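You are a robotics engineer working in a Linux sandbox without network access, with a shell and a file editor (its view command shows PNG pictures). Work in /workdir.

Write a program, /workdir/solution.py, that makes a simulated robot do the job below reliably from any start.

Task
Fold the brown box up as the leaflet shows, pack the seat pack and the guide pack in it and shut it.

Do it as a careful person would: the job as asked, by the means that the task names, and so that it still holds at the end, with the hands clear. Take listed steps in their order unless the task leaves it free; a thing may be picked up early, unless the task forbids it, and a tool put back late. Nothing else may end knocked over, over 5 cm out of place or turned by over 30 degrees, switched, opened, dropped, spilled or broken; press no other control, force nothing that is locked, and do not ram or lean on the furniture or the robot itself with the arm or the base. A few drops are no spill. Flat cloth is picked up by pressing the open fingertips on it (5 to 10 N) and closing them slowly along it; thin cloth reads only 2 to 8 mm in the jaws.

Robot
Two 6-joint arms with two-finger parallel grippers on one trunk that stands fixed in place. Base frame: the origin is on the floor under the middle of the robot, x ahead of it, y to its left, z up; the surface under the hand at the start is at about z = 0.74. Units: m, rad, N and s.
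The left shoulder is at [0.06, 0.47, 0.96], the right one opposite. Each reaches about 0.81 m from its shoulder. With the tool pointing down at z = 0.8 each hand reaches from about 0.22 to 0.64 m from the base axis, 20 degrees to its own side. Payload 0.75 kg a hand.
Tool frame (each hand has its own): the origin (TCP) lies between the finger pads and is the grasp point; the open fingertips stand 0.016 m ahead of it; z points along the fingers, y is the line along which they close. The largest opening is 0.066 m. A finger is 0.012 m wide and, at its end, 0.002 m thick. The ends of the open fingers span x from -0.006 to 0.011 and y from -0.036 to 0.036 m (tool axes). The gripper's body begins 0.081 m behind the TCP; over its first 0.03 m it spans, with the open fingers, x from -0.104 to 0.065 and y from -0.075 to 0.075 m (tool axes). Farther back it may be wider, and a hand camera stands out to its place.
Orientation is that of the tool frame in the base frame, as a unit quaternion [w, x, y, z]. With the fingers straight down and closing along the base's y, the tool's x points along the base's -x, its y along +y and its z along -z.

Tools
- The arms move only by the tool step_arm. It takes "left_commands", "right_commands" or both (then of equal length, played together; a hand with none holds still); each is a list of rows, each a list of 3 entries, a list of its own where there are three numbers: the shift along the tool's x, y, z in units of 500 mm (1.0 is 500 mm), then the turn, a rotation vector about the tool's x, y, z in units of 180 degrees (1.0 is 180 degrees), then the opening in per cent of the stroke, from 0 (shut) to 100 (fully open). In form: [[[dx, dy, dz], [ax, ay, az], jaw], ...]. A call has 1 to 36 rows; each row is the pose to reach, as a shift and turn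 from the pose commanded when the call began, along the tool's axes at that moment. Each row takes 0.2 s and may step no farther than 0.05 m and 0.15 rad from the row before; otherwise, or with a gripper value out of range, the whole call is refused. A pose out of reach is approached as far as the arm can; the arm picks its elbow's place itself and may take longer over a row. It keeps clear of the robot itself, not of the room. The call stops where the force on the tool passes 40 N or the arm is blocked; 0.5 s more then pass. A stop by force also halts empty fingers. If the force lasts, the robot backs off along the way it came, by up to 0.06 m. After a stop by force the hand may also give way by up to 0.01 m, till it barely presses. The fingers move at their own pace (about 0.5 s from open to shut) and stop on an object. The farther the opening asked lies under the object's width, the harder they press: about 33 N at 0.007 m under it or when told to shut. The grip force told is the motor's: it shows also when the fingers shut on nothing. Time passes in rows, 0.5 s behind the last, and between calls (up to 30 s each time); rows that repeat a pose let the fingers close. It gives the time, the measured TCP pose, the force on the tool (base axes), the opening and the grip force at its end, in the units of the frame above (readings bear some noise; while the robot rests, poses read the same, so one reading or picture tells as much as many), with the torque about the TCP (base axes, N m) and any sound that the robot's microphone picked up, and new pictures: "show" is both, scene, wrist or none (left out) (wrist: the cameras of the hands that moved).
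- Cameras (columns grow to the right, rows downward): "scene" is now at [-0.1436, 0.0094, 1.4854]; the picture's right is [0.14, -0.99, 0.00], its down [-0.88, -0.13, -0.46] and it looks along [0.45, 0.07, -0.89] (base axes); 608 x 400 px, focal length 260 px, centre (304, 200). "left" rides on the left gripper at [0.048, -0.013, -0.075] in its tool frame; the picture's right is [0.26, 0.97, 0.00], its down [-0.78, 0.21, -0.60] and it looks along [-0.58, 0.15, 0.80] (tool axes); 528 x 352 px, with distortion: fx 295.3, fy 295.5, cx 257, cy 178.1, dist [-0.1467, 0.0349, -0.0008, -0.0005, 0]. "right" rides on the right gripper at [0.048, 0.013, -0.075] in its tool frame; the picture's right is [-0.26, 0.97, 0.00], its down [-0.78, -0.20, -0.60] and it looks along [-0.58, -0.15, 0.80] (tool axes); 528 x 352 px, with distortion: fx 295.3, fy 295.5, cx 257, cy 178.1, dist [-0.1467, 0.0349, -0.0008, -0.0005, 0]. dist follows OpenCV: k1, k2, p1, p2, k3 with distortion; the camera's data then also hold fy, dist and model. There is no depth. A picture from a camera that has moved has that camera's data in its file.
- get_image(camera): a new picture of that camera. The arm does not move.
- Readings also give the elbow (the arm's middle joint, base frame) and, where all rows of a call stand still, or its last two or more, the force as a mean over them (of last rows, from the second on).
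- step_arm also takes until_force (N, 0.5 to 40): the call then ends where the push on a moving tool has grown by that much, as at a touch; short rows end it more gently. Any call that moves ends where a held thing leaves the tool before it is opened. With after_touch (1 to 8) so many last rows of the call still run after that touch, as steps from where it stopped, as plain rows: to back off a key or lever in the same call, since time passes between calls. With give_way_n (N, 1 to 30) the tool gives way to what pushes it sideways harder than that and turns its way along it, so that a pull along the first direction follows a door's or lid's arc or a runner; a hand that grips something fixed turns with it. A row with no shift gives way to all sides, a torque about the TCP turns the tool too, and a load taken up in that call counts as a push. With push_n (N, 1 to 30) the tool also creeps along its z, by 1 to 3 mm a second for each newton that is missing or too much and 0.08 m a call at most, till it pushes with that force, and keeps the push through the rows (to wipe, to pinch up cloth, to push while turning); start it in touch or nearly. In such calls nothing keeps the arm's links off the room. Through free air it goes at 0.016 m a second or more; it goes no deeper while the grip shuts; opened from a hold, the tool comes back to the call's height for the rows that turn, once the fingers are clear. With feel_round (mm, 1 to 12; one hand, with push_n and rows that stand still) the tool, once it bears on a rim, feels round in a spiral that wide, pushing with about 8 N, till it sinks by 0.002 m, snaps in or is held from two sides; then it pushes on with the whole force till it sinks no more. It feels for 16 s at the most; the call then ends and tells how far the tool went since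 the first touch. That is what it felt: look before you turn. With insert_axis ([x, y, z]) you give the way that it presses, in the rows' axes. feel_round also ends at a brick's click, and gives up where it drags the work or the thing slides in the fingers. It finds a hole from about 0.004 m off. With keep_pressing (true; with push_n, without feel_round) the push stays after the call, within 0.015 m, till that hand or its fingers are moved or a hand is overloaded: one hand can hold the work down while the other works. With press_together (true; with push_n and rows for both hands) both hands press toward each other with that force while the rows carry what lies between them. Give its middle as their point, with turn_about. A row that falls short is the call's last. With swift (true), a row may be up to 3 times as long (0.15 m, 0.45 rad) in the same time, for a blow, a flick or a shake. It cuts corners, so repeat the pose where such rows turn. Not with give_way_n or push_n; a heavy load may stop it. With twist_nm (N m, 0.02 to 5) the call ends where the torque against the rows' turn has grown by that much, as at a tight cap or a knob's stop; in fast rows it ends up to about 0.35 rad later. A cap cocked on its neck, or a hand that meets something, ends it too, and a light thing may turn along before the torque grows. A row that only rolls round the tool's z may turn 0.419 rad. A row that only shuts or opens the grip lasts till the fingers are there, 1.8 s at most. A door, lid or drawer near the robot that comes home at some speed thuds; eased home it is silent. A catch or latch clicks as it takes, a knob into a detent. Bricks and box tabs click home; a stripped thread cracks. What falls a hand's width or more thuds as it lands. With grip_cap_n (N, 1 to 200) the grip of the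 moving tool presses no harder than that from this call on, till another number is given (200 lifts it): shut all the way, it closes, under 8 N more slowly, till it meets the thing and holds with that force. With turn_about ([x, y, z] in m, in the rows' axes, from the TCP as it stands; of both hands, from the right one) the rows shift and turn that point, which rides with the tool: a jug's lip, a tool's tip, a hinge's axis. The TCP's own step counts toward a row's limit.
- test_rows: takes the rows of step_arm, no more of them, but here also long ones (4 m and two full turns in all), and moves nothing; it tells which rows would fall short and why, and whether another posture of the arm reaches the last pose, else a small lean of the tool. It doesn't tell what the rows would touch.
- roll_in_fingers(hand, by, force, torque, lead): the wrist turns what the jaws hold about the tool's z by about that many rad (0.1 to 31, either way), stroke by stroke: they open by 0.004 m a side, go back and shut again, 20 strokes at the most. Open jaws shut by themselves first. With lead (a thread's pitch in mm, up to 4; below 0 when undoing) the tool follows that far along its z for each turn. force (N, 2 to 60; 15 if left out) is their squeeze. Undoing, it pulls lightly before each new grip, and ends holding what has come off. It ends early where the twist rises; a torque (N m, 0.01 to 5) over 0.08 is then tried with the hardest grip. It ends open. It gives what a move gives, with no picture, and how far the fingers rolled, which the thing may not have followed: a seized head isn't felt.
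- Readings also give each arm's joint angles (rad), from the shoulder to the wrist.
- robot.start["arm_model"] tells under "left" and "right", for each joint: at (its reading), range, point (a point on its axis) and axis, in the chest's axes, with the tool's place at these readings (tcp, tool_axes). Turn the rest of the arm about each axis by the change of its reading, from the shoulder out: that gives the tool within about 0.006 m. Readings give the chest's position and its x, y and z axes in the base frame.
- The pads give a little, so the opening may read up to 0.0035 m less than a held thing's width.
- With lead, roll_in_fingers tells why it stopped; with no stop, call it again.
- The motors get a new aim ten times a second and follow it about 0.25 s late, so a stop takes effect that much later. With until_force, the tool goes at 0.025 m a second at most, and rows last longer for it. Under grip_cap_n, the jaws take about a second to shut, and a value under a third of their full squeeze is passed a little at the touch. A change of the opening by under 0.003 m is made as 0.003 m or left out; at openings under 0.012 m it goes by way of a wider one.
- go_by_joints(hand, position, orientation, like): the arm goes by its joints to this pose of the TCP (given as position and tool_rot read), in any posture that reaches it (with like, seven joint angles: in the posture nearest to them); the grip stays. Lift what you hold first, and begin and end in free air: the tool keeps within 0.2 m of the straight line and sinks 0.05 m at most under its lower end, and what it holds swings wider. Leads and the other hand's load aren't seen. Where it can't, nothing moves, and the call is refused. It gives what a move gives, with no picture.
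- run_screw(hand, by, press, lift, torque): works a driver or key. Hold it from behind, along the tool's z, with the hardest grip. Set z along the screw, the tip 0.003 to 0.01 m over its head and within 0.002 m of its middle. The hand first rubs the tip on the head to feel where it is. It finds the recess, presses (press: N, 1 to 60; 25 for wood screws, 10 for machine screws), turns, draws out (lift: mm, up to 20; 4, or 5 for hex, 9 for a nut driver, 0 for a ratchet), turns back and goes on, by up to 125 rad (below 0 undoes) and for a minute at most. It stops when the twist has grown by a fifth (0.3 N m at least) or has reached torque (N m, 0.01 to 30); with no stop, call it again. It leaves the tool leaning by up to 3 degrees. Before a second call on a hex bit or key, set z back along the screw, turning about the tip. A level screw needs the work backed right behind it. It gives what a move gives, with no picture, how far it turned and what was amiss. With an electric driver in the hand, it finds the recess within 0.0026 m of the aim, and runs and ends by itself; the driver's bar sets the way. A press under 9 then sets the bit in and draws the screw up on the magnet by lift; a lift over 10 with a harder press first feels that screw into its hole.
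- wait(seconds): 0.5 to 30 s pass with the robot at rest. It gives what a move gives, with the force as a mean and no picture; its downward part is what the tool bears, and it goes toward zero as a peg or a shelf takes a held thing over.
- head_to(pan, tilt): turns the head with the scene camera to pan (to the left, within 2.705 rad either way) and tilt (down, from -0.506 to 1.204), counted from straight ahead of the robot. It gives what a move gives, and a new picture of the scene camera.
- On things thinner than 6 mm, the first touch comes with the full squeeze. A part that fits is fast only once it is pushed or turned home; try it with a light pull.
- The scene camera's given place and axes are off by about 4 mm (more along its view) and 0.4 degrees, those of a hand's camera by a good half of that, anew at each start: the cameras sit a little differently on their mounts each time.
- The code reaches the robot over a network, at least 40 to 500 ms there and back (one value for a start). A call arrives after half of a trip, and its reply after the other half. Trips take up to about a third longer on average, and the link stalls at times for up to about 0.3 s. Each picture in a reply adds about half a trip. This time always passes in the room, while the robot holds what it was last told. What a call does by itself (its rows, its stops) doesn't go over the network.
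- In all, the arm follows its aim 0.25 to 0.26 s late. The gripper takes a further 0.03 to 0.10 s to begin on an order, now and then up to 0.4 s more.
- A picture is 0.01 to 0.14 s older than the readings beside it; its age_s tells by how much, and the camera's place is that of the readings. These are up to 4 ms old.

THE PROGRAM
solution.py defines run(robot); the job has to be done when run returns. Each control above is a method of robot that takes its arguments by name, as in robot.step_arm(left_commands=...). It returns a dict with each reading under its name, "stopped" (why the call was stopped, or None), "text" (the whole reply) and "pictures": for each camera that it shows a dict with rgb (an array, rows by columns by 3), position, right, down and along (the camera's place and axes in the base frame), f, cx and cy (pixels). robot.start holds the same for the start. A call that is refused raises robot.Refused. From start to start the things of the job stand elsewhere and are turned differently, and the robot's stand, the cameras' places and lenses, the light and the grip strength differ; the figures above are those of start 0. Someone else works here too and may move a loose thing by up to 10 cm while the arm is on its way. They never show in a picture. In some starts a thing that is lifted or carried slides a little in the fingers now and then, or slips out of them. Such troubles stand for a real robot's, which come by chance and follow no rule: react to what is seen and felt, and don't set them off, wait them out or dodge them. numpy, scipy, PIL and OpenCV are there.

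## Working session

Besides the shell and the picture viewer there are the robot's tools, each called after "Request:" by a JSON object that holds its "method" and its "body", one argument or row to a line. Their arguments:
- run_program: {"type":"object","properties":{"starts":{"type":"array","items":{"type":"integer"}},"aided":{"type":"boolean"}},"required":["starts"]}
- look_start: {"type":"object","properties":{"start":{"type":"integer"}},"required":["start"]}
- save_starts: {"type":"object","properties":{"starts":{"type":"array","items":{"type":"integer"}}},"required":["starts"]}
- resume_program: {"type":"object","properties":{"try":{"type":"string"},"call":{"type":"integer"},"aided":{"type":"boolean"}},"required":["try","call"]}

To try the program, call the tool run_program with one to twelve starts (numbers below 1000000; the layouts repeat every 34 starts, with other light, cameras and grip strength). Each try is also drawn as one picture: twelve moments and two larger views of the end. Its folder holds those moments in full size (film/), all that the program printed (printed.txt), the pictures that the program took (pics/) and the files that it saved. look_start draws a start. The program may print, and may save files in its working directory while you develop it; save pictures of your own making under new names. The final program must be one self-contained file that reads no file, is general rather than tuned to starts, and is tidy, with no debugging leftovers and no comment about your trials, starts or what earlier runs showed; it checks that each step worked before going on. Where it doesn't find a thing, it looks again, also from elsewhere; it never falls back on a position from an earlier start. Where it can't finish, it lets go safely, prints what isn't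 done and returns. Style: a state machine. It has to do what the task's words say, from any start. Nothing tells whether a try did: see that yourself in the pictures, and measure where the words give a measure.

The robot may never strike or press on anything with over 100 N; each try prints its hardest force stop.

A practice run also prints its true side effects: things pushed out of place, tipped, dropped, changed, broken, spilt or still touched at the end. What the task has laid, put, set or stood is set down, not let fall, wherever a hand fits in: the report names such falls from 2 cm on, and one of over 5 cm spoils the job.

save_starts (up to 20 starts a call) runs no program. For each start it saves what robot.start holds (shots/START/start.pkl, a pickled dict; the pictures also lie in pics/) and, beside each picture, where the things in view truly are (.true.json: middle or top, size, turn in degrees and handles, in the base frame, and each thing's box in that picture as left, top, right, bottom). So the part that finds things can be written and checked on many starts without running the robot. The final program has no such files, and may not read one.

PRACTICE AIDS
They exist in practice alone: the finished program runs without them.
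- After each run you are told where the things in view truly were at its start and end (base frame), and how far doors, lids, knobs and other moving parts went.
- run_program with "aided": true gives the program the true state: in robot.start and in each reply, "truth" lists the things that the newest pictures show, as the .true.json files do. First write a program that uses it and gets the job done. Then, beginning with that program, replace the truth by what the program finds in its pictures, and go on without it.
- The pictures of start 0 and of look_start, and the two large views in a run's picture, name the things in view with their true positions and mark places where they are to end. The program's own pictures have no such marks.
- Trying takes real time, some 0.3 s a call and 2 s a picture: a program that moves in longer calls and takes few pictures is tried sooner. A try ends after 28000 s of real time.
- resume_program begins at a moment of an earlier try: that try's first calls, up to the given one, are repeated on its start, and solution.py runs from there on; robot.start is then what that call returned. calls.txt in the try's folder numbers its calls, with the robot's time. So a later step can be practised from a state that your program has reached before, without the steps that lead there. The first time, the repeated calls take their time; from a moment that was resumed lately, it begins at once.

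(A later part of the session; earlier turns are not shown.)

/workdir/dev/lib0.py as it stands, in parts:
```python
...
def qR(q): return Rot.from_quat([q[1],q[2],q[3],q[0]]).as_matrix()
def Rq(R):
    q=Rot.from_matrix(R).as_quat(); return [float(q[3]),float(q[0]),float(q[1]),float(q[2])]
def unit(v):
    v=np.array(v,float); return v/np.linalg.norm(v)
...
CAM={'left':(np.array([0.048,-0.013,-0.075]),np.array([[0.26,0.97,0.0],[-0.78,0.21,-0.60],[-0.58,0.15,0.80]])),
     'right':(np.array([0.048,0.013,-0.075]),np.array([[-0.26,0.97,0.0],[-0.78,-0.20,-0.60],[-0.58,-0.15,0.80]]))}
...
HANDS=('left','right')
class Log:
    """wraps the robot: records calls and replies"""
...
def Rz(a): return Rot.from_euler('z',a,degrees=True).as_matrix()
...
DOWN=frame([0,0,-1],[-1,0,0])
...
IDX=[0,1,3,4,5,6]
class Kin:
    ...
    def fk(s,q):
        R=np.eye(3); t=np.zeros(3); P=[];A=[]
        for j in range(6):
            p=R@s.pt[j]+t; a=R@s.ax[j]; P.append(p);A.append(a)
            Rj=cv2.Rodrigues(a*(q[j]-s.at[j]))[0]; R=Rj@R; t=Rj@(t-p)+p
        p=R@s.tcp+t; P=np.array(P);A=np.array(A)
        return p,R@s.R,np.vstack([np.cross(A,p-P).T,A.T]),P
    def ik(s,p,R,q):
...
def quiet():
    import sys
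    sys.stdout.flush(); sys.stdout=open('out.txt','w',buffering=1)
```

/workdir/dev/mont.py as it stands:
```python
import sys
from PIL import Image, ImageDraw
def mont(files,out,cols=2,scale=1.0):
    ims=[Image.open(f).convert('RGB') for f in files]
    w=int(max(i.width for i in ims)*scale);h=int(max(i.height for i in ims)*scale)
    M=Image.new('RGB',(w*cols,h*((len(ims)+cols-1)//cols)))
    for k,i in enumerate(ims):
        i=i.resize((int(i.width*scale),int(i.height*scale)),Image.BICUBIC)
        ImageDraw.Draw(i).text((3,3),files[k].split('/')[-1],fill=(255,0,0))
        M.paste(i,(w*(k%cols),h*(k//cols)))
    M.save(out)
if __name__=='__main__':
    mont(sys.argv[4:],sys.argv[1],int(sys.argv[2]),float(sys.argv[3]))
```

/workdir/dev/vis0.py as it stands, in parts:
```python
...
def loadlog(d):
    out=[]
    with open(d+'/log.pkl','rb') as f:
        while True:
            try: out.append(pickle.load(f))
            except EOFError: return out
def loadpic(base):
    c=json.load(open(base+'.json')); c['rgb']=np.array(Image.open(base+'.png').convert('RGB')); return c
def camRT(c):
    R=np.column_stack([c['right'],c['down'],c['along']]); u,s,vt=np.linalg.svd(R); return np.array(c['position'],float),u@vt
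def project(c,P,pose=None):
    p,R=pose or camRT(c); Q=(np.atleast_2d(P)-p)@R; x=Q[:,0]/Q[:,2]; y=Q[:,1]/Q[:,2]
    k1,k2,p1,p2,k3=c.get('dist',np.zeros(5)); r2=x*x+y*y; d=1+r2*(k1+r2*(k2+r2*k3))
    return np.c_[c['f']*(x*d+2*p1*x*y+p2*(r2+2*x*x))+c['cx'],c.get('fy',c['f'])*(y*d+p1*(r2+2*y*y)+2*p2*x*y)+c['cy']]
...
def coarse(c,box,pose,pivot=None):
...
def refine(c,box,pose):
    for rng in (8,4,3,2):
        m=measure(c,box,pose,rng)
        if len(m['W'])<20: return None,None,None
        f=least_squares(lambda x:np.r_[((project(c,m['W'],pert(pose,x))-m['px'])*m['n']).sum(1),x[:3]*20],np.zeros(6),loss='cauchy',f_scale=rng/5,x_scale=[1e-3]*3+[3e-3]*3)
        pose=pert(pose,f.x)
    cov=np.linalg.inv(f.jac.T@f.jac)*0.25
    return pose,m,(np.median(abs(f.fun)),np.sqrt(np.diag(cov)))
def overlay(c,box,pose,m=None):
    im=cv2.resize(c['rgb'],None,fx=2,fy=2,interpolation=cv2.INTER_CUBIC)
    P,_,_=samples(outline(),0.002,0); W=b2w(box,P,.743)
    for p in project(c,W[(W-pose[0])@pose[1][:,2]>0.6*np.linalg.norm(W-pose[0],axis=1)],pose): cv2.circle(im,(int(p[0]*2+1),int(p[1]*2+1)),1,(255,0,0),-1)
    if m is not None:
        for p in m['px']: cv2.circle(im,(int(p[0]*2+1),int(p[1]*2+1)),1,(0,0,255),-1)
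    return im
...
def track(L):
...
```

View /tmp/a.png

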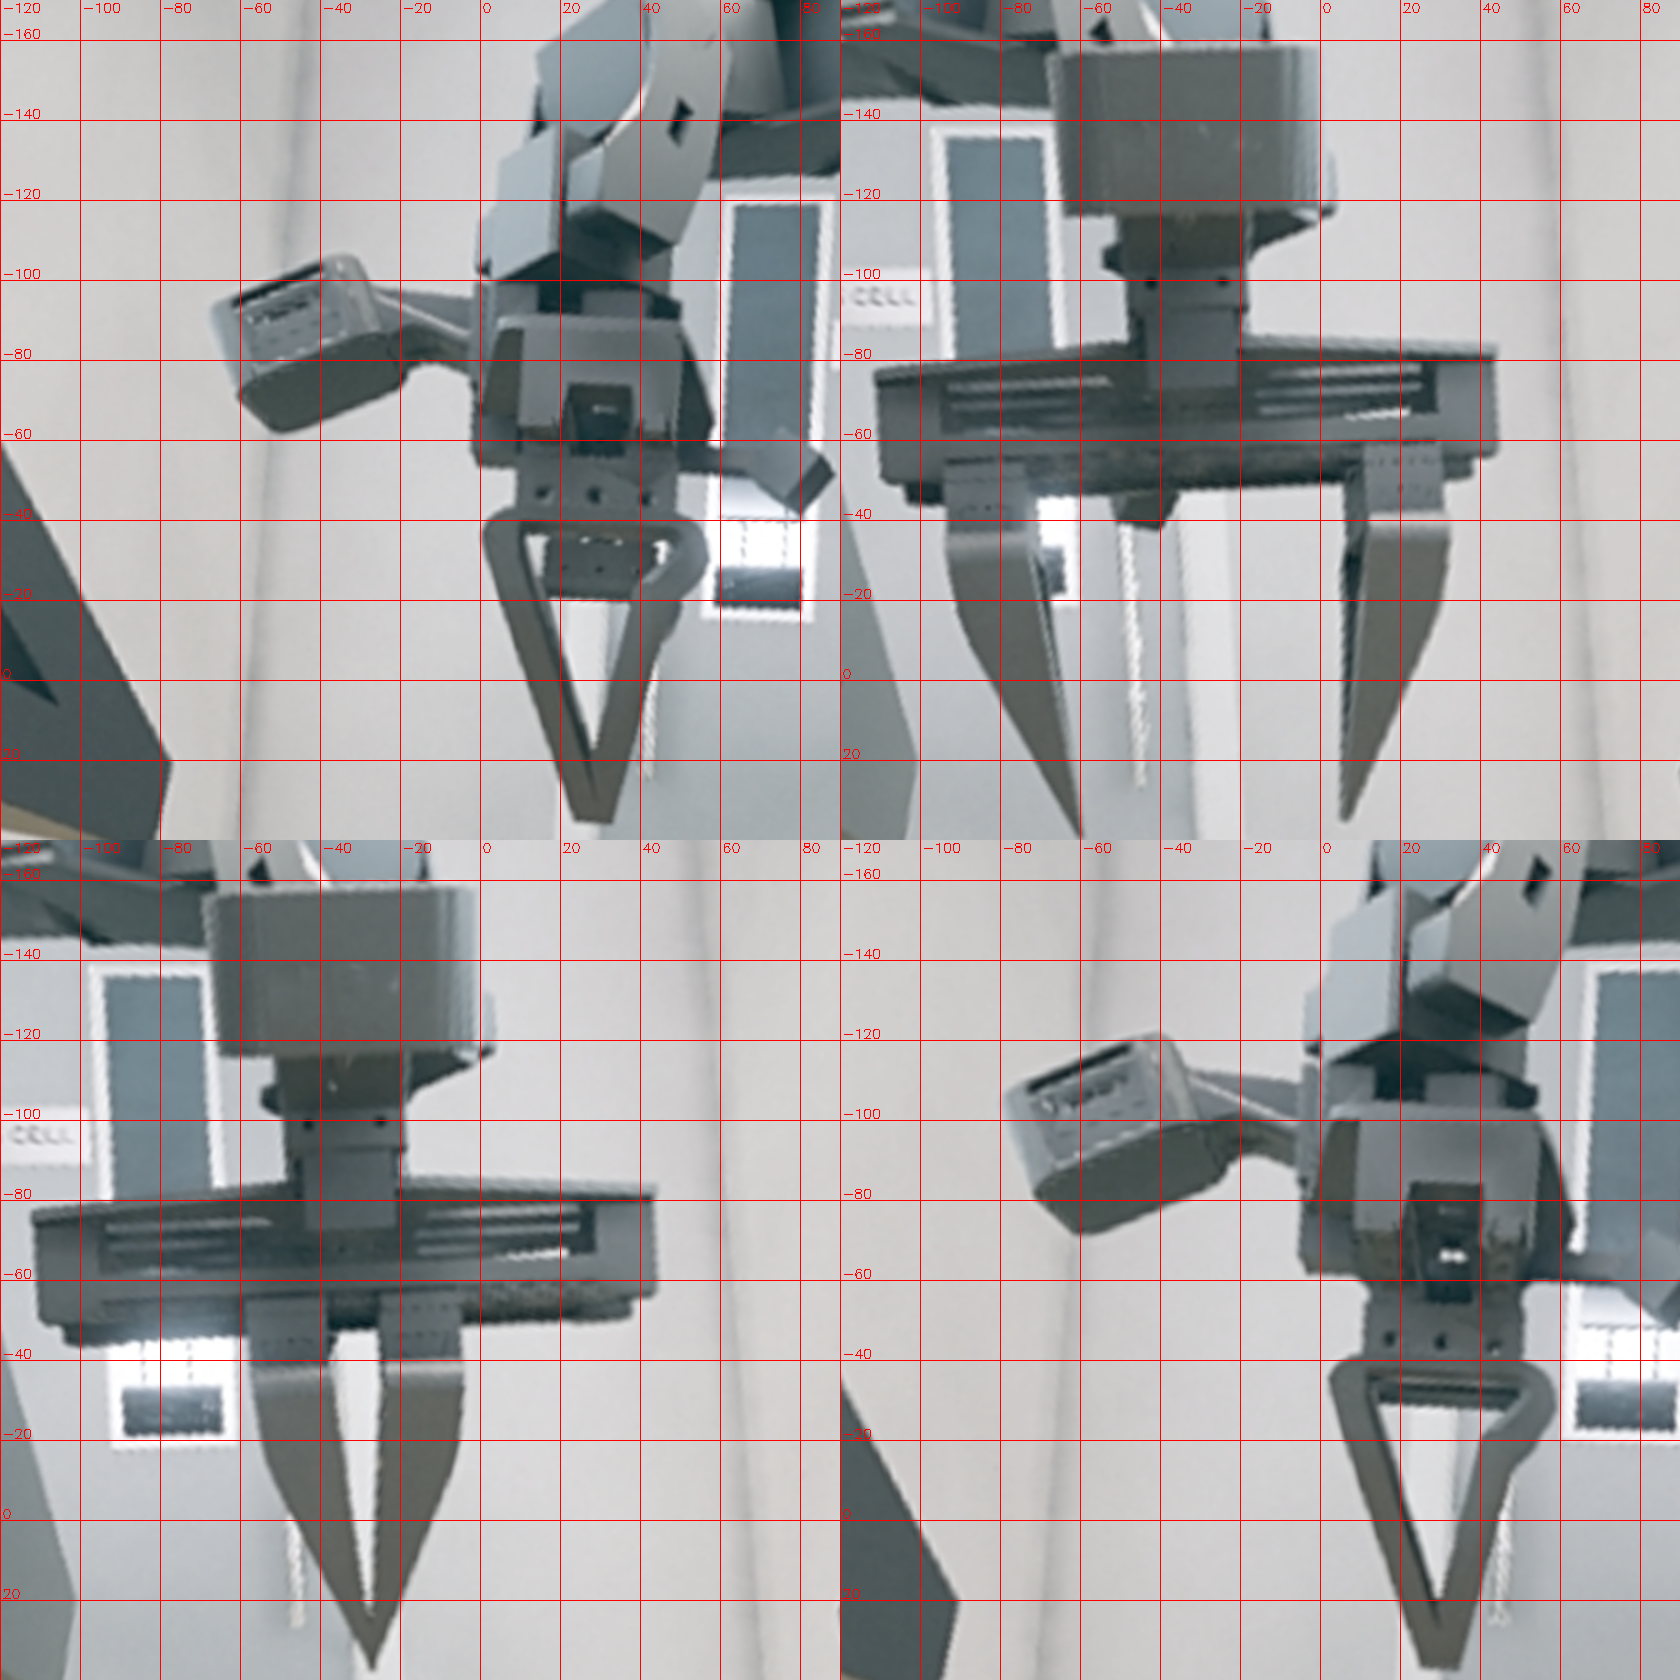

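```bash
cd /workdir; cat > /tmp/t.py <<'EOF'
exec(open('/workdir/dev/vis0.py').read())
def hit(c,px,z):
    p,R=camRT(c); n=cv2.undistortPoints(np.array([[px]],float),np.array([[c['f'],0,c['cx']],[0,c.get('fy',c['f']),c['cy']],[0,0,1]]),np.array(c.get('dist',np.zeros(5))))[0,0]; d=R@[*n,1]; return (p+d*(z-p[2])/d[2]).round(3)
c=loadpic('shots/0/pics/000_scene')
for z in (0.80,0.833,0.86): print(z,[hit(c,px,z) for px in [(220,191),(552,233),(35,336)]])
c=loadpic('runs/005_start17/pics/032_right'); print(c['position'])
for z in (0.80,0.833,0.86): print(z,[hit(c,np.array(px)/1.2,z) for px in [(1150-633,1182-844),(900-633,1250-844)]])
for z in (0.77,0.79,0.81): print(z,[hit(c,np.array(px)/1.2,z) for px in [(1100-633,1097-844),(810-633,1207-844)]])
# table near edge and leaflet foot, by hand from the montage
for s,pxs,lf in [(2,[(163,240),(480,192)],[(262,145)]),(3,[(108,215),(530,193)],[(265,92),(390,102)]),(5,[(181,246),(560,253)],[(299,154)]),(6,[(121,309),(560,287)],[(268,194)]),(12,[(178,266),(557,311)],[(313,183)]),(14,[(227,212),(600,275)],[(350,133)]),(21,[(127,284),(490,198)],[(235,154)]),(15,[(83,295),(495,221)],[(250,170)])]:
    c=loadpic(f'shots/{s}/pics/000_scene'); print(s,[hit(c,p,.74)[:2] for p in pxs],'leaf',[hit(c,p,.74)[:2] for p in lf],np.load('dev/poses.npy')[s].round(3))
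EOF
python3 /tmp/t.py | sed 's/array//g'
```

```text
0.8 [([0.2  , 0.316, 0.8  ]), ([ 0.204, -0.637,  0.8  ]), ([-0.238,  0.63 ,  0.8  ])]
0.833 [([0.183, 0.301, 0.833]), ([ 0.187, -0.605,  0.833]), ([-0.233,  0.6  ,  0.833])]
0.86 [([0.17 , 0.289, 0.86 ]), ([ 0.174, -0.58 ,  0.86 ]), ([-0.23 ,  0.576,  0.86 ])]
[0.4141, -0.2948, 0.8749]
0.8 [([-0.046, -0.2  ,  0.8  ]), ([-0.113,  0.321,  0.8  ])]
0.833 [([ 0.156, -0.242,  0.833]), ([0.119, 0.049, 0.833])]
0.86 [([ 0.322, -0.276,  0.86 ]), ([ 0.309, -0.172,  0.86 ])]
0.77 [([ 0.171, -0.233,  0.77 ]), ([0.182, 0.156, 0.77 ])]
0.79 [([ 0.217, -0.245,  0.79 ]), ([0.226, 0.07 , 0.79 ])]
0.81 [([ 0.264, -0.256,  0.81 ]), ([ 0.27 , -0.016,  0.81 ])]
2 [([0.241, 0.387]), ([ 0.229, -0.733])] leaf [([0.604, 0.031])] [ 0.45  -0.182 -5.532]
3 [([0.242, 0.501]), ([ 0.226, -0.669])] leaf [([0.676, 0.071]), ([ 0.599, -0.347])] [ 0.443 -0.014 -0.069]
5 [([0.243, 0.395]), ([ 0.243, -0.782])] leaf [([0.664, 0.038])] [ 0.421 -0.208 -6.027]
6 [([0.245, 0.446]), ([ 0.241, -0.72 ])] leaf [([0.642, 0.079])] [ 0.425 -0.033 -5.753]
12 [([0.288, 0.489]), ([ 0.283, -0.692])] leaf [([0.771, 0.08 ])] [ 0.529 -0.181 -3.101]
14 [([0.283, 0.346]), ([ 0.292, -0.723])] leaf [([0.72 , 0.007])] [ 0.477 -0.164 -0.105]
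21 [([0.3  , 0.341]), ([ 0.27 , -0.781])] leaf [([ 0.721, -0.01 ])] [ 0.505 -0.169 -0.221]
15 [([0.248, 0.497]), ([ 0.239, -0.695])] leaf [([0.609, 0.028])] [ 0.431 -0.014 -0.442]
```

```bash
cd /workdir; cat > /tmp/t.py <<'EOF'
exec(open('/workdir/dev/vis0.py').read())
for run,rg,hs in [('runs/005_start17',range(28,100),HANDS),('runs/004_start38',range(35,60),['right'])]:
  L=loadlog(run); K={h:Kin(L[0][2],h) for h in HANDS}
  for h in hs:
    E=[];T={'tcpF':[],'full':[],'wristF':[],'M':[],'pinv':[]}
    for i,(name,k,r,tag,cmd) in enumerate(track(L)):
        if 'left_position' not in r or i not in rg: continue
        q=np.array(r[h+'_joint angles'])[IDX]; qc,e=K[h].ik(*cmd[h],q); p,R,J,P=K[h].fk(q)
        F=np.array(r[h+'_contact_force']);M=np.array(r[h+'_moment'])
        E.append(q-qc); T['tcpF'].append(J[:3].T@F); T['full'].append(J.T@np.r_[F,M]); T['M'].append(J[3:].T@M)
        T['wristF'].append(np.cross(J[3:].T,P[4]-P)@F); T['pinv'].append(np.linalg.lstsq(np.linalg.pinv(J[:3].T),F,rcond=None)[0])
    E=np.array(E)
    for k,v in T.items():
        v=np.array(v); print(run[-4:],h,k,' '.join('%6.1f(%.2f)'%(np.polyfit(E[:,j],v[:,j],1)[0],np.corrcoef(E[:,j],v[:,j])[0,1]) for j in range(6)))
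EOF
python3 /tmp/t.py 2>/dev/null
```

```text
rt17 left tcpF  135.8(0.70)  102.4(0.72)  415.0(0.96)    0.0(0.00) -114.8(-0.35)   -0.0(-0.43)
rt17 left full  122.3(0.70)   97.7(0.76)  394.6(0.96)    0.1(0.00)  -46.6(-0.15)   -0.1(-0.01)
rt17 left wristF   94.2(0.77)  146.0(0.98)  245.7(0.96)   -0.0(-0.15)    0.0(nan)   -0.0(-0.34)
rt17 left M  -13.6(-0.46)   -4.6(-0.25)  -20.3(-0.55)    0.0(0.01)   68.2(0.70)   -0.0(-0.01)
rt17 left pinv  135.8(0.70)  102.4(0.72)  415.0(0.96)    0.0(0.00) -114.8(-0.35)   -0.0(-0.43)
rt17 right tcpF  194.7(0.73)   95.5(0.75)  326.3(0.94)   -0.2(-0.04) -125.6(-0.46)   -0.0(-0.04)
rt17 right full  155.1(0.66)   95.4(0.77)  323.3(0.95)   -0.1(-0.01)  -57.4(-0.23)   -0.2(-0.19)
rt17 right wristF  133.3(0.81)  141.6(0.98)  191.6(0.94)   -0.0(-0.37)    0.0(nan)    0.0(0.51)
rt17 right M  -39.6(-0.83)   -0.1(-0.01)   -2.9(-0.12)    0.2(0.15)   68.2(0.84)   -0.2(-0.19)
rt17 right pinv  194.7(0.73)   95.5(0.75)  326.3(0.94)   -0.2(-0.04) -125.6(-0.46)   -0.0(-0.04)
rt38 right tcpF   31.0(0.21)  -14.3(-0.70)   24.3(0.36)    0.1(0.01)  -46.2(-0.21)    0.0(0.15)
rt38 right full   33.5(0.24)   -9.0(-0.63)   22.2(0.35)    6.6(0.41)  -40.6(-0.20)   -0.5(-0.38)
rt38 right wristF   30.7(0.57)   42.0(0.70)    2.2(0.11)   -0.0(-0.01)    0.0(nan)    0.0(0.16)
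rt38 right M    2.5(0.22)    5.3(0.73)   -2.1(-0.46)    6.5(0.84)    5.6(0.27)   -0.5(-0.39)
rt38 right pinv   31.0(0.21)  -14.3(-0.70)   24.3(0.36)    0.1(0.01)  -46.2(-0.21)    0.0(0.15)
```

```bash
cd /workdir; cat > dev/lib1.py <<'EOF'
KP=np.array([130.,145.,220.,30.,68.,20.])
TIP=np.array([0.005,0,0.016])
def rv(R): return cv2.Rodrigues(R)[0].ravel()
def ex(v): return cv2.Rodrigues(np.array(v,float))[0]
class Short(Exception): pass
class Arm:
    def __init__(s,start,h):
        s.h=h; s.K=Kin(start,h); s.dq=np.zeros(6); s.read(start); s.cmd=(s.p,s.R); s.jaw=100.
        s.lo=np.radians([-.25,.1,-.2,-.35,-.3,-.4]); s.hi=np.radians([.25,2.2,.9,.35,.3,.4]); s.side=np.zeros(6); s.goal=s.q; s.F=np.zeros(3)
    def read(s,r):
        h=s.h; s.p=np.array(r[h+'_position']); s.R=qR(r[h+'_tool_rot']); s.width=r[h+'_width']; s.grip=r[h+'_gripper_force']
        q=np.array(r[h+'_joint angles'])[IDX]; p,R,J,_=s.K.fk(q)
        W=np.r_[[1/1e-4]*3,[1/1.5e-3]*3]; A=np.vstack([J*W[:,None],np.eye(6)/1e-3])
        s.q=q+np.linalg.lstsq(A,np.r_[W*np.r_[s.p-p,rv(s.R@R.T)],np.zeros(6)],rcond=None)[0]
    def pose(s,q=None):
        """true pose, origin at the middle of the fingertips"""
        p,R,_,_=s.K.fk((s.q if q is None else q)+s.dq); return p+R@TIP,R
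    def solve(s,p,R,q=None):
        q,e=s.K.ik(p-R@TIP,R,(s.q if q is None else q)+s.dq); return q-s.dq,e
    def lag(s): return s.q-s.K.ik(*s.cmd,s.q)[0]
    def force(s):
        """force that the tip exerts, from the joint lag beyond mid-friction"""
        p,R,J,_=s.K.fk(s.q+s.dq); Jt=J[:3]+np.cross(J[3:].T,R@TIP).T
        e=s.lag()-(s.lo+s.hi)/2; w=1/((s.hi-s.lo)/2*KP)
        return np.linalg.lstsq(Jt.T*w[:,None],-e*KP*w,rcond=None)[0]
class Rig:
    def __init__(s,robot):
        s.r=Log(robot); s.last=robot.start; s.arm={h:Arm(robot.start,h) for h in HANDS}; s.truth={}; s.take(robot.start)
    def take(s,r):
        if 'left_position' in r:
            s.last=r
            for a in s.arm.values(): a.read(r)
        s.truth={t['name'].replace('brown box ',''):t for t in r.get('truth',[])}
        return r
    def go(s,h,p,R,seed=None):
        a=s.arm[h]; q,e=a.solve(p,R,seed)
        if e>1e-3: raise Short('unreachable %s %.3f'%(h,e))
        pc,Rc,_,_=a.K.fk(q-(a.lo+a.hi)/2); like=np.insert(q,2,0.)
        s.take(s.r.go_by_joints(hand=h,position=pc.tolist(),orientation=Rq(Rc),like=like.tolist())); a.cmd=(pc,Rc); a.goal=q; a.side=np.zeros(6); a.F=np.zeros(3)
    def play(s,paths,learn=False,**k):
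        """paths: hand -> list of (p,R,jaw,F): true tip pose, opening in per cent, force to exert"""
        n=max(len(v) for v in paths.values()); C={}
        for h,P in paths.items():
            a=s.arm[h]; q=a.q if learn or not a.F.any() else a.goal; out=[]; q0=a.q
            for p,R,jaw,F in list(P)+[P[-1]]*(n-len(P)):
                q2,e=a.solve(p,R,q)
                if e>1e-3: raise Short('unreachable %s %.3f'%(h,e))
                a.side=np.clip(a.side+(q2-q)/np.radians(0.12),-1,1); q=q2
                pt,Rt,J,_=a.K.fk(q+a.dq); Jt=J[:3]+np.cross(J[3:].T,Rt@TIP).T
                qc=q-(a.lo+a.hi)/2+a.side*(a.hi-a.lo)/2+Jt.T@F/KP
                out.append((*a.K.fk(qc)[:2],jaw))
            a.goal=q; a.F=np.array(F,float); C[h]=(out,q-q0)
        rows={h:[] for h in C}; prev={h:(*s.arm[h].cmd,s.arm[h].jaw) for h in C}
        for i in range(n):
            m=max(int(max(np.linalg.norm(C[h][0][i][0]-prev[h][0])/0.049,np.linalg.norm(rv(C[h][0][i][1]@prev[h][1].T))/0.148))+1 for h in C)
            for h in C:
                (p0,R0,j0),(p,R,j)=prev[h],C[h][0][i]
                rows[h]+=[(p0+(p-p0)*t/m,ex(rv(R@R0.T)*t/m)@R0,j) for t in range(1,m+1)]; prev[h]=(p,R,j)
        for i in range(0,len(rows[h]),36):
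            kw=dict(k)
            for h in C:
                a=s.arm[h]; p0,R0=a.cmd; P=rows[h][i:i+36]
                kw[h+'_commands']=[[(R0.T@(p-p0)/0.5).tolist(),(rv(R0.T@R)/np.pi).tolist(),float(j)] for p,R,j in P]
                a.cmd=P[-1][:2]; a.jaw=P[-1][2]
            r=s.take(s.r.step_arm(**kw))
            if r['stopped'] or 'out of reach' in r['text']:
                raise Short(str(r['stopped'])+' '+' '.join(l for l in r['text'].split('\n') if 'out of reach' in l))
        if learn:
            for h in C:
                a=s.arm[h]; e=a.lag()
                for j in range(6):
                    if abs(C[h][1][j])>np.radians(.6) and abs(a.side[j])==1 and a.side[j]*C[h][1][j]>0 and (j not in(3,5) or abs(a.q[4])>.5):
                        b=a.lo if a.side[j]>0 else a.hi; b[j]+=0.5*np.clip(e[j]-b[j],-.005,.005)
        return r
    def line(s,h,p,R=None,jaw=None,F=(0,0,0),step=0.02,turn=0.1,start=None,hold=0):
        a=s.arm[h]; p0,R0,j0,F0=start or (*a.pose(a.goal),a.jaw,a.F)
        p=np.array(p,float); R=R0 if R is None else R; jaw=j0 if jaw is None else jaw; F=np.array(F,float)
        w=rv(R@R0.T); n=max(1,int(np.ceil(max(np.linalg.norm(p-p0)/step,np.linalg.norm(w)/turn,np.linalg.norm(F-F0)/4))))
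        return [(p0+(p-p0)*i/n,ex(w*i/n)@R0,jaw,F0+(F-F0)*i/n) for i in list(range(1,n+1))+[n]*hold]
    def move(s,h,p,R=None,jaw=None,F=(0,0,0),step=0.02,turn=0.1,learn=False,hold=0,**k):
        return s.play({h:s.line(h,p,R,jaw,F,step,turn,hold=hold)},learn=learn,**k)
    def look(s,cam): return s.take(s.r.get_image(camera=cam))['pictures'][cam]
    def wait(s,t): s.take(s.r.wait(seconds=t))
def lean(az,tilt,roll):
    """fingers pointing down and by tilt toward azimuth az; roll: azimuth of the tool's -x when upright"""
    a=np.radians(az); return ex(np.radians(tilt)*np.array([np.sin(a),-np.cos(a),0]))@Rz(roll)@DOWN
EOF
cat dev/lib0.py dev/lib1.py > solution.py; cat >> solution.py <<'EOF'
def run(robot):
    quiet()
    g=Rig(robot); box=g.truth['brown box']; c=np.array(box['centre']); c=c+Rz(box['yaw']-180)@[0,-0.03,0]
    g.go('right',np.array([.3,-.36,1.0]),DOWN); g.go('left',np.array([.3,.36,1.0]),DOWN)
    for h,sg in (('left',-1),('right',1)):
        a=g.arm[h]
        for roll,az,tilt,d in [(0,56,-10,.27),(56,56,-15,.26),(110,56,0,.24),(60,140,15,.22),(20,-20,10,.22),(150,56,10,.22),(90,56,5,.2)]:
            R=lean(az*sg,tilt,roll*sg); aim=R@unit(CAM[h][1][2]-0.1*CAM[h][1][1]); p=c-aim*d-R@CAM[h][0]+R@TIP
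            for k in range(12):
                q,e=a.solve(p,R)
                if e<1e-4 and q[2]>.4: break
                p=p+unit((a.K.pt[0]-p)*[1,1,0])*.015
            p[0]=max(p[0],.29)
            try:
                g.move(h,p,R,step=.03,learn=True); g.look(h)
                print(h,p.round(3),'err',((a.pose()[0]-p)*1e3).round(1),a.q.round(2),np.degrees(a.lo).round(2),np.degrees(a.hi).round(2))
            except Short as e: print(e); g.go(h,*a.pose())
        g.go(h,np.array([.3,-.33*sg,0.95]),Rz(56*sg)@DOWN)
EOF
```

```text
(no output)
```

Request:
{"method": "run_program", "body": {
  "starts": [17],
  "aided": true
}}

```text
start 17: the program ran to its end; ended at 51 s after 32 calls; force stops 0; side effects: none; picture: runs/006_start17/film.png
truly, at the start (base frame, m): brown box middle [0.388, 0.015, 0.741], turned 175.0 degrees; seat pack middle [0.349, 0.347, 0.752], turned 72.0 degrees; brown box inside top [0.388, 0.013, 0.743], turned 175.0 degrees; guide pack middle [0.453, 0.274, 0.75], turned -45.0 degrees; brown box right side middle [0.285, 0.024, 0.741], turned to 0.0 degrees (shut 90.0, open 0.0); brown box right back ear middle [0.277, -0.068, 0.741], turned to 0.0 degrees (shut 90.0, open 0.0); brown box back wall middle [0.38, -0.078, 0.741], turned to -0.0 degrees (shut 90.0, open 0.0); brown box right front ear middle [0.293, 0.119, 0.741], turned to -0.0 degrees (shut 90.0, open 0.0); brown box right lid wing middle [0.279, -0.16, 0.741], turned to 0.0 degrees (shut 90.0, open 0.0); brown box front wall middle [0.396, 0.108, 0.741], turned to -0.0 degrees (shut 90.0, open 0.0); brown box lid middle [0.372, -0.166, 0.741], turned to 0.0 degrees (shut 90.0, open 0.0); brown box inner wall middle [0.4, 0.157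, 0.741], turned to 0.0 degrees (shut 90.0, open 0.0); brown box wall top middle [0.398, 0.133, 0.741], turned to -0.0 degrees (shut 90.0, open 0.0); brown box left side middle [0.491, 0.006, 0.741], turned to 0.0 degrees (shut 90.0, open 0.0); brown box left back ear middle [0.482, -0.086, 0.741], turned to 0.0 degrees (shut 90.0, open 0.0); brown box left front ear middle [0.498, 0.101, 0.741], turned to -0.0 degrees (shut 90.0, open 0.0)
truly, at the end (base frame, m): brown box middle [0.388, 0.015, 0.741], turned 175.0 degrees; seat pack middle [0.349, 0.347, 0.752], turned 72.0 degrees; brown box inside top [0.388, 0.013, 0.743], turned 175.0 degrees; guide pack middle [0.453, 0.274, 0.75], turned -45.0 degrees; brown box lid flap middle [0.365, -0.249, 0.741], turned to 0.0 degrees (shut 90.0, open 0.0); brown box right lid wing middle [0.279, -0.16, 0.741], turned to 0.0 degrees (shut 90.0, open 0.0); brown box lid middle [0.372, -0.166, 0.741], turned to 0.0 degrees (shut 90.0, open 0.0); brown box inner wall middle [0.4, 0.157, 0.741], turned to 0.0 degrees (shut 90.0, open 0.0); brown box right front ear middle [0.293, 0.119, 0.741], turned to -0.0 degrees (shut 90.0, open 0.0); brown box wall top middle [0.398, 0.133, 0.741], turned to -0.0 degrees (shut 90.0, open 0.0); brown box left lid wing middle [0.465, -0.176, 0.741], turned to 0.0 degrees (shut 90.0, open 0.0); brown box front wall middle [0.396, 0.108, 0.741], turned to -0.0 degrees (shut 90.0, open 0.0); brown box right back ear middle [0.277, -0.068, 0.741], turned to 0.0 degrees (shut 90.0, open 0.0); brown box back wall middle [0.38, -0.078, 0.741], turned to -0.0 degrees (shut 90.0, open 0.0); brown box left back ear middle [0.482, -0.086, 0.741], turned to 0.0 degrees (shut 90.0, open 0.0);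 brown box left front ear middle [0.498, 0.101, 0.741], turned to -0.0 degrees (shut 90.0, open 0.0)
truly, parts that move: brown box right side turns from 90 (shut) to 0 (open) degrees: 0 at the start, 0 to 0 on the way, 0 at the end; brown box right back ear turns from 90 (shut) to 0 (open) degrees: 0 at the start, 0 to 0 on the way, 0 at the end; brown box back wall turns from 90 (shut) to 0 (open) degrees: -0 at the start, -0 to -0 on the way, -0 at the end; brown box right front ear turns from 90 (shut) to 0 (open) degrees: -0 at the start, -0 to -0 on the way, -0 at the end; brown box right lid wing turns from 90 (shut) to 0 (open) degrees: 0 at the start, 0 to 0 on the way, 0 at the end; brown box front wall turns from 90 (shut) to 0 (open) degrees: -0 at the start, -0 to -0 on the way, -0 at the end; brown box lid turns from 90 (shut) to 0 (open) degrees: 0 at the start, 0 to 0 on the way, 0 at the end; brown box inner wall turns from 90 (shut) to 0 (open) degrees: 0 at the start, 0 to 0 on the way, 0 at the end
```

```bash
cd /workdir; d=$(ls -d runs/* | tail -1); cat $d/out.txt; cat > dev/calib.py <<'EOF'
exec(open('/workdir/dev/vis0.py').read())
def calibrate(d,box,verbose=True):
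    L=loadlog(d); out={}; ims=[]
    for h in HANDS:
        K=Kin(L[0][2],h); D=[]
        for name,k,r,tag in L:
            if 'left_position' in r: last=r
            if name=='get_image' and h in r['pictures']:
                c=r['pictures'][h]; pose,m,q=refine(c,box,coarse(c,box,camRT(c)))
                if pose is None or q[0]>.5: print(h,'bad'); continue
                qq=np.array(last[h+'_joint angles'])[IDX]; D.append((c,qq,*K.fk(qq)[:2],m,pose))
        def campose(x,dd):
            c,qq,p,R,m,pose=dd; p2,R2,_,_=K.fk(qq+x[:6]); dR=R2@R.T; c0=camRT(c)
            return (p2+dR@(c0[0]-p)+R2@x[6:9],R2@Rot.from_rotvec(x[9:12]).as_matrix()@R2.T@dR@c0[1])
        res=lambda x:np.concatenate([((project(dd[0],dd[4]['W'],campose(x,dd))-dd[4]['px'])*dd[4]['n']).sum(1)/4 for dd in D]+[x[6:9]/.003,x[9:]/.004])
        f=least_squares(res,np.zeros(12),loss='soft_l1',x_scale=1e-3)
        print(h,len(D),'res',(np.median(abs(f.fun))*4).round(2),'dq',np.degrees(f.x[:6]).round(2).tolist(),'mount',(f.x[6:9]*1e3).round(1),np.degrees(f.x[9:]).round(2))
        out[h]=f.x; ims+=[overlay(dd[0],box,campose(f.x,dd))[::3,::3] for dd in D[:6]]
    return out,ims
if __name__=='__main__':
    out,ims=calibrate(sys.argv[1],np.load('/workdir/dev/poses.npy')[int(sys.argv[2])%34]); pickle.dump(out,open('/workdir/dev/cal%s.pkl'%sys.argv[2],'wb'))
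EOF
python3 dev/calib.py $d 17 2>/dev/null;  python3 dev/mont.py /tmp/a.png 5 0.6 $(ls $d/pics/*t.png | grep -v 000_)
```

```text
left [ 0.29  -0.016  0.885] err [-1.8  1.4 -2.7] [1.11 0.93 0.62 0.03 1.76 1.11] [-0.26 -0.01 -0.2  -0.21 -0.44 -0.45] [0.25 2.2  1.04 0.35 0.3  0.4 ]
left [0.333 0.028 0.891] err [ 1.4  0.6 -2.5] [1.01 0.97 0.55 0.01 1.88 0.04] [-0.26  0.14 -0.2  -0.21 -0.46 -0.45] [0.22 2.2  0.96 0.22 0.3  0.35]
left [0.395 0.064 0.856] err [-0.6  0.9 -5.5] [ 0.89  0.71  1.13 -0.    1.3  -1.03] [-0.26  0.14 -0.16 -0.21 -0.46 -0.45] [0.23 2.34 0.96 0.22 0.25 0.42]
left [0.358 0.052 0.836] err [-0.2  0.7 -3.1] [ 0.84  0.7   1.24  0.28  1.23 -0.29] [-0.26  0.14 -0.31 -0.27 -0.46 -0.31] [0.23 2.49 0.96 0.22 0.4  0.42]
left [ 0.302 -0.012  0.826] err [-1.4  0.6 -1.6] [ 1.17  0.79  1.1  -0.18  1.26  0.87] [-0.23  0.22 -0.31 -0.27 -0.37 -0.45] [0.23 2.49 0.96 0.29 0.4  0.42]
left [0.426 0.046 0.835] err [ 0.3  0.2 -1.2] [ 0.86  0.71  1.21  0.03  1.05 -1.77] [-0.23  0.22 -0.31 -0.16 -0.37 -0.45] [0.17 2.49 0.96 0.29 0.4  0.28]
left [0.369 0.048 0.816] err [-1.9  1.5 -3. ] [ 0.94  0.69  1.31  0.    1.07 -0.63] [-0.21  0.22 -0.34 -0.16 -0.37 -0.39] [0.17 2.63 0.96 0.29 0.4  0.28]
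right [0.301 0.014 0.885] err [-2.  -0.1 -1.4] [1.1  0.96 0.57 0.02 1.79 1.1 ] [-0.2  -0.04 -0.2  -0.25 -0.44 -0.39] [0.25 2.2  1.04 0.35 0.3  0.4 ]
right [ 0.34  -0.045  0.891] err [ 0.5 -2.6 -7.1] [0.98 0.9  0.7  0.   1.82 0.01] [-0.2  -0.04 -0.23 -0.25 -0.3  -0.39] [0.17 2.34 1.04 0.29 0.3  0.41]
right [ 0.395 -0.093  0.856] err [-1.3 -0.3 -3.5] [ 0.85  0.62  1.29  0.    1.23 -1.07] [-0.2  -0.04 -0.09 -0.25 -0.3  -0.39] [0.2  2.43 1.04 0.29 0.16 0.41]
right [ 0.358 -0.081  0.836] err [ 0.1 -0.6 -2.1] [ 0.8   0.62  1.38  0.28  1.17 -0.36] [-0.2  -0.04 -0.1  -0.27 -0.3  -0.35] [0.17 2.43 1.04 0.29 0.14 0.41]
right [ 0.302 -0.018  0.826] err [-0.4  0.3 -2.1] [ 1.15  0.69  1.28 -0.19  1.17  0.87] [-0.16  0.07 -0.1  -0.27 -0.3  -0.34] [0.17 2.43 1.06 0.25 0.14 0.41]
right [ 0.426 -0.076  0.835] err [-0.2  0.8 -1.2] [ 0.82  0.64  1.34  0.03  0.99 -1.81] [-0.16  0.07 -0.1  -0.27 -0.3  -0.34] [0.21 2.43 1.06 0.25 0.14 0.37]
right [ 0.369 -0.077  0.816] err [-2.5 -0.5 -2.2] [ 0.91  0.61  1.46  0.01  1.   -0.66] [-0.07  0.07  0.01 -0.27 -0.3  -0.19] [0.21 2.5  1.06 0.25 0.14 0.37]
left 7 res 0.48 dq [0.64, 0.74, -0.71, -1.98, 0.57, -2.44] mount [-0.7 -0.5 -2.3] [ 0.15 -0.03  0.  ]
right 7 res 0.43 dq [-0.02, -0.46, 0.52, 1.28, -1.13, 3.54] mount [-0.7 -0.6  2.1] [-0.24 -0.18  0.01]
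```

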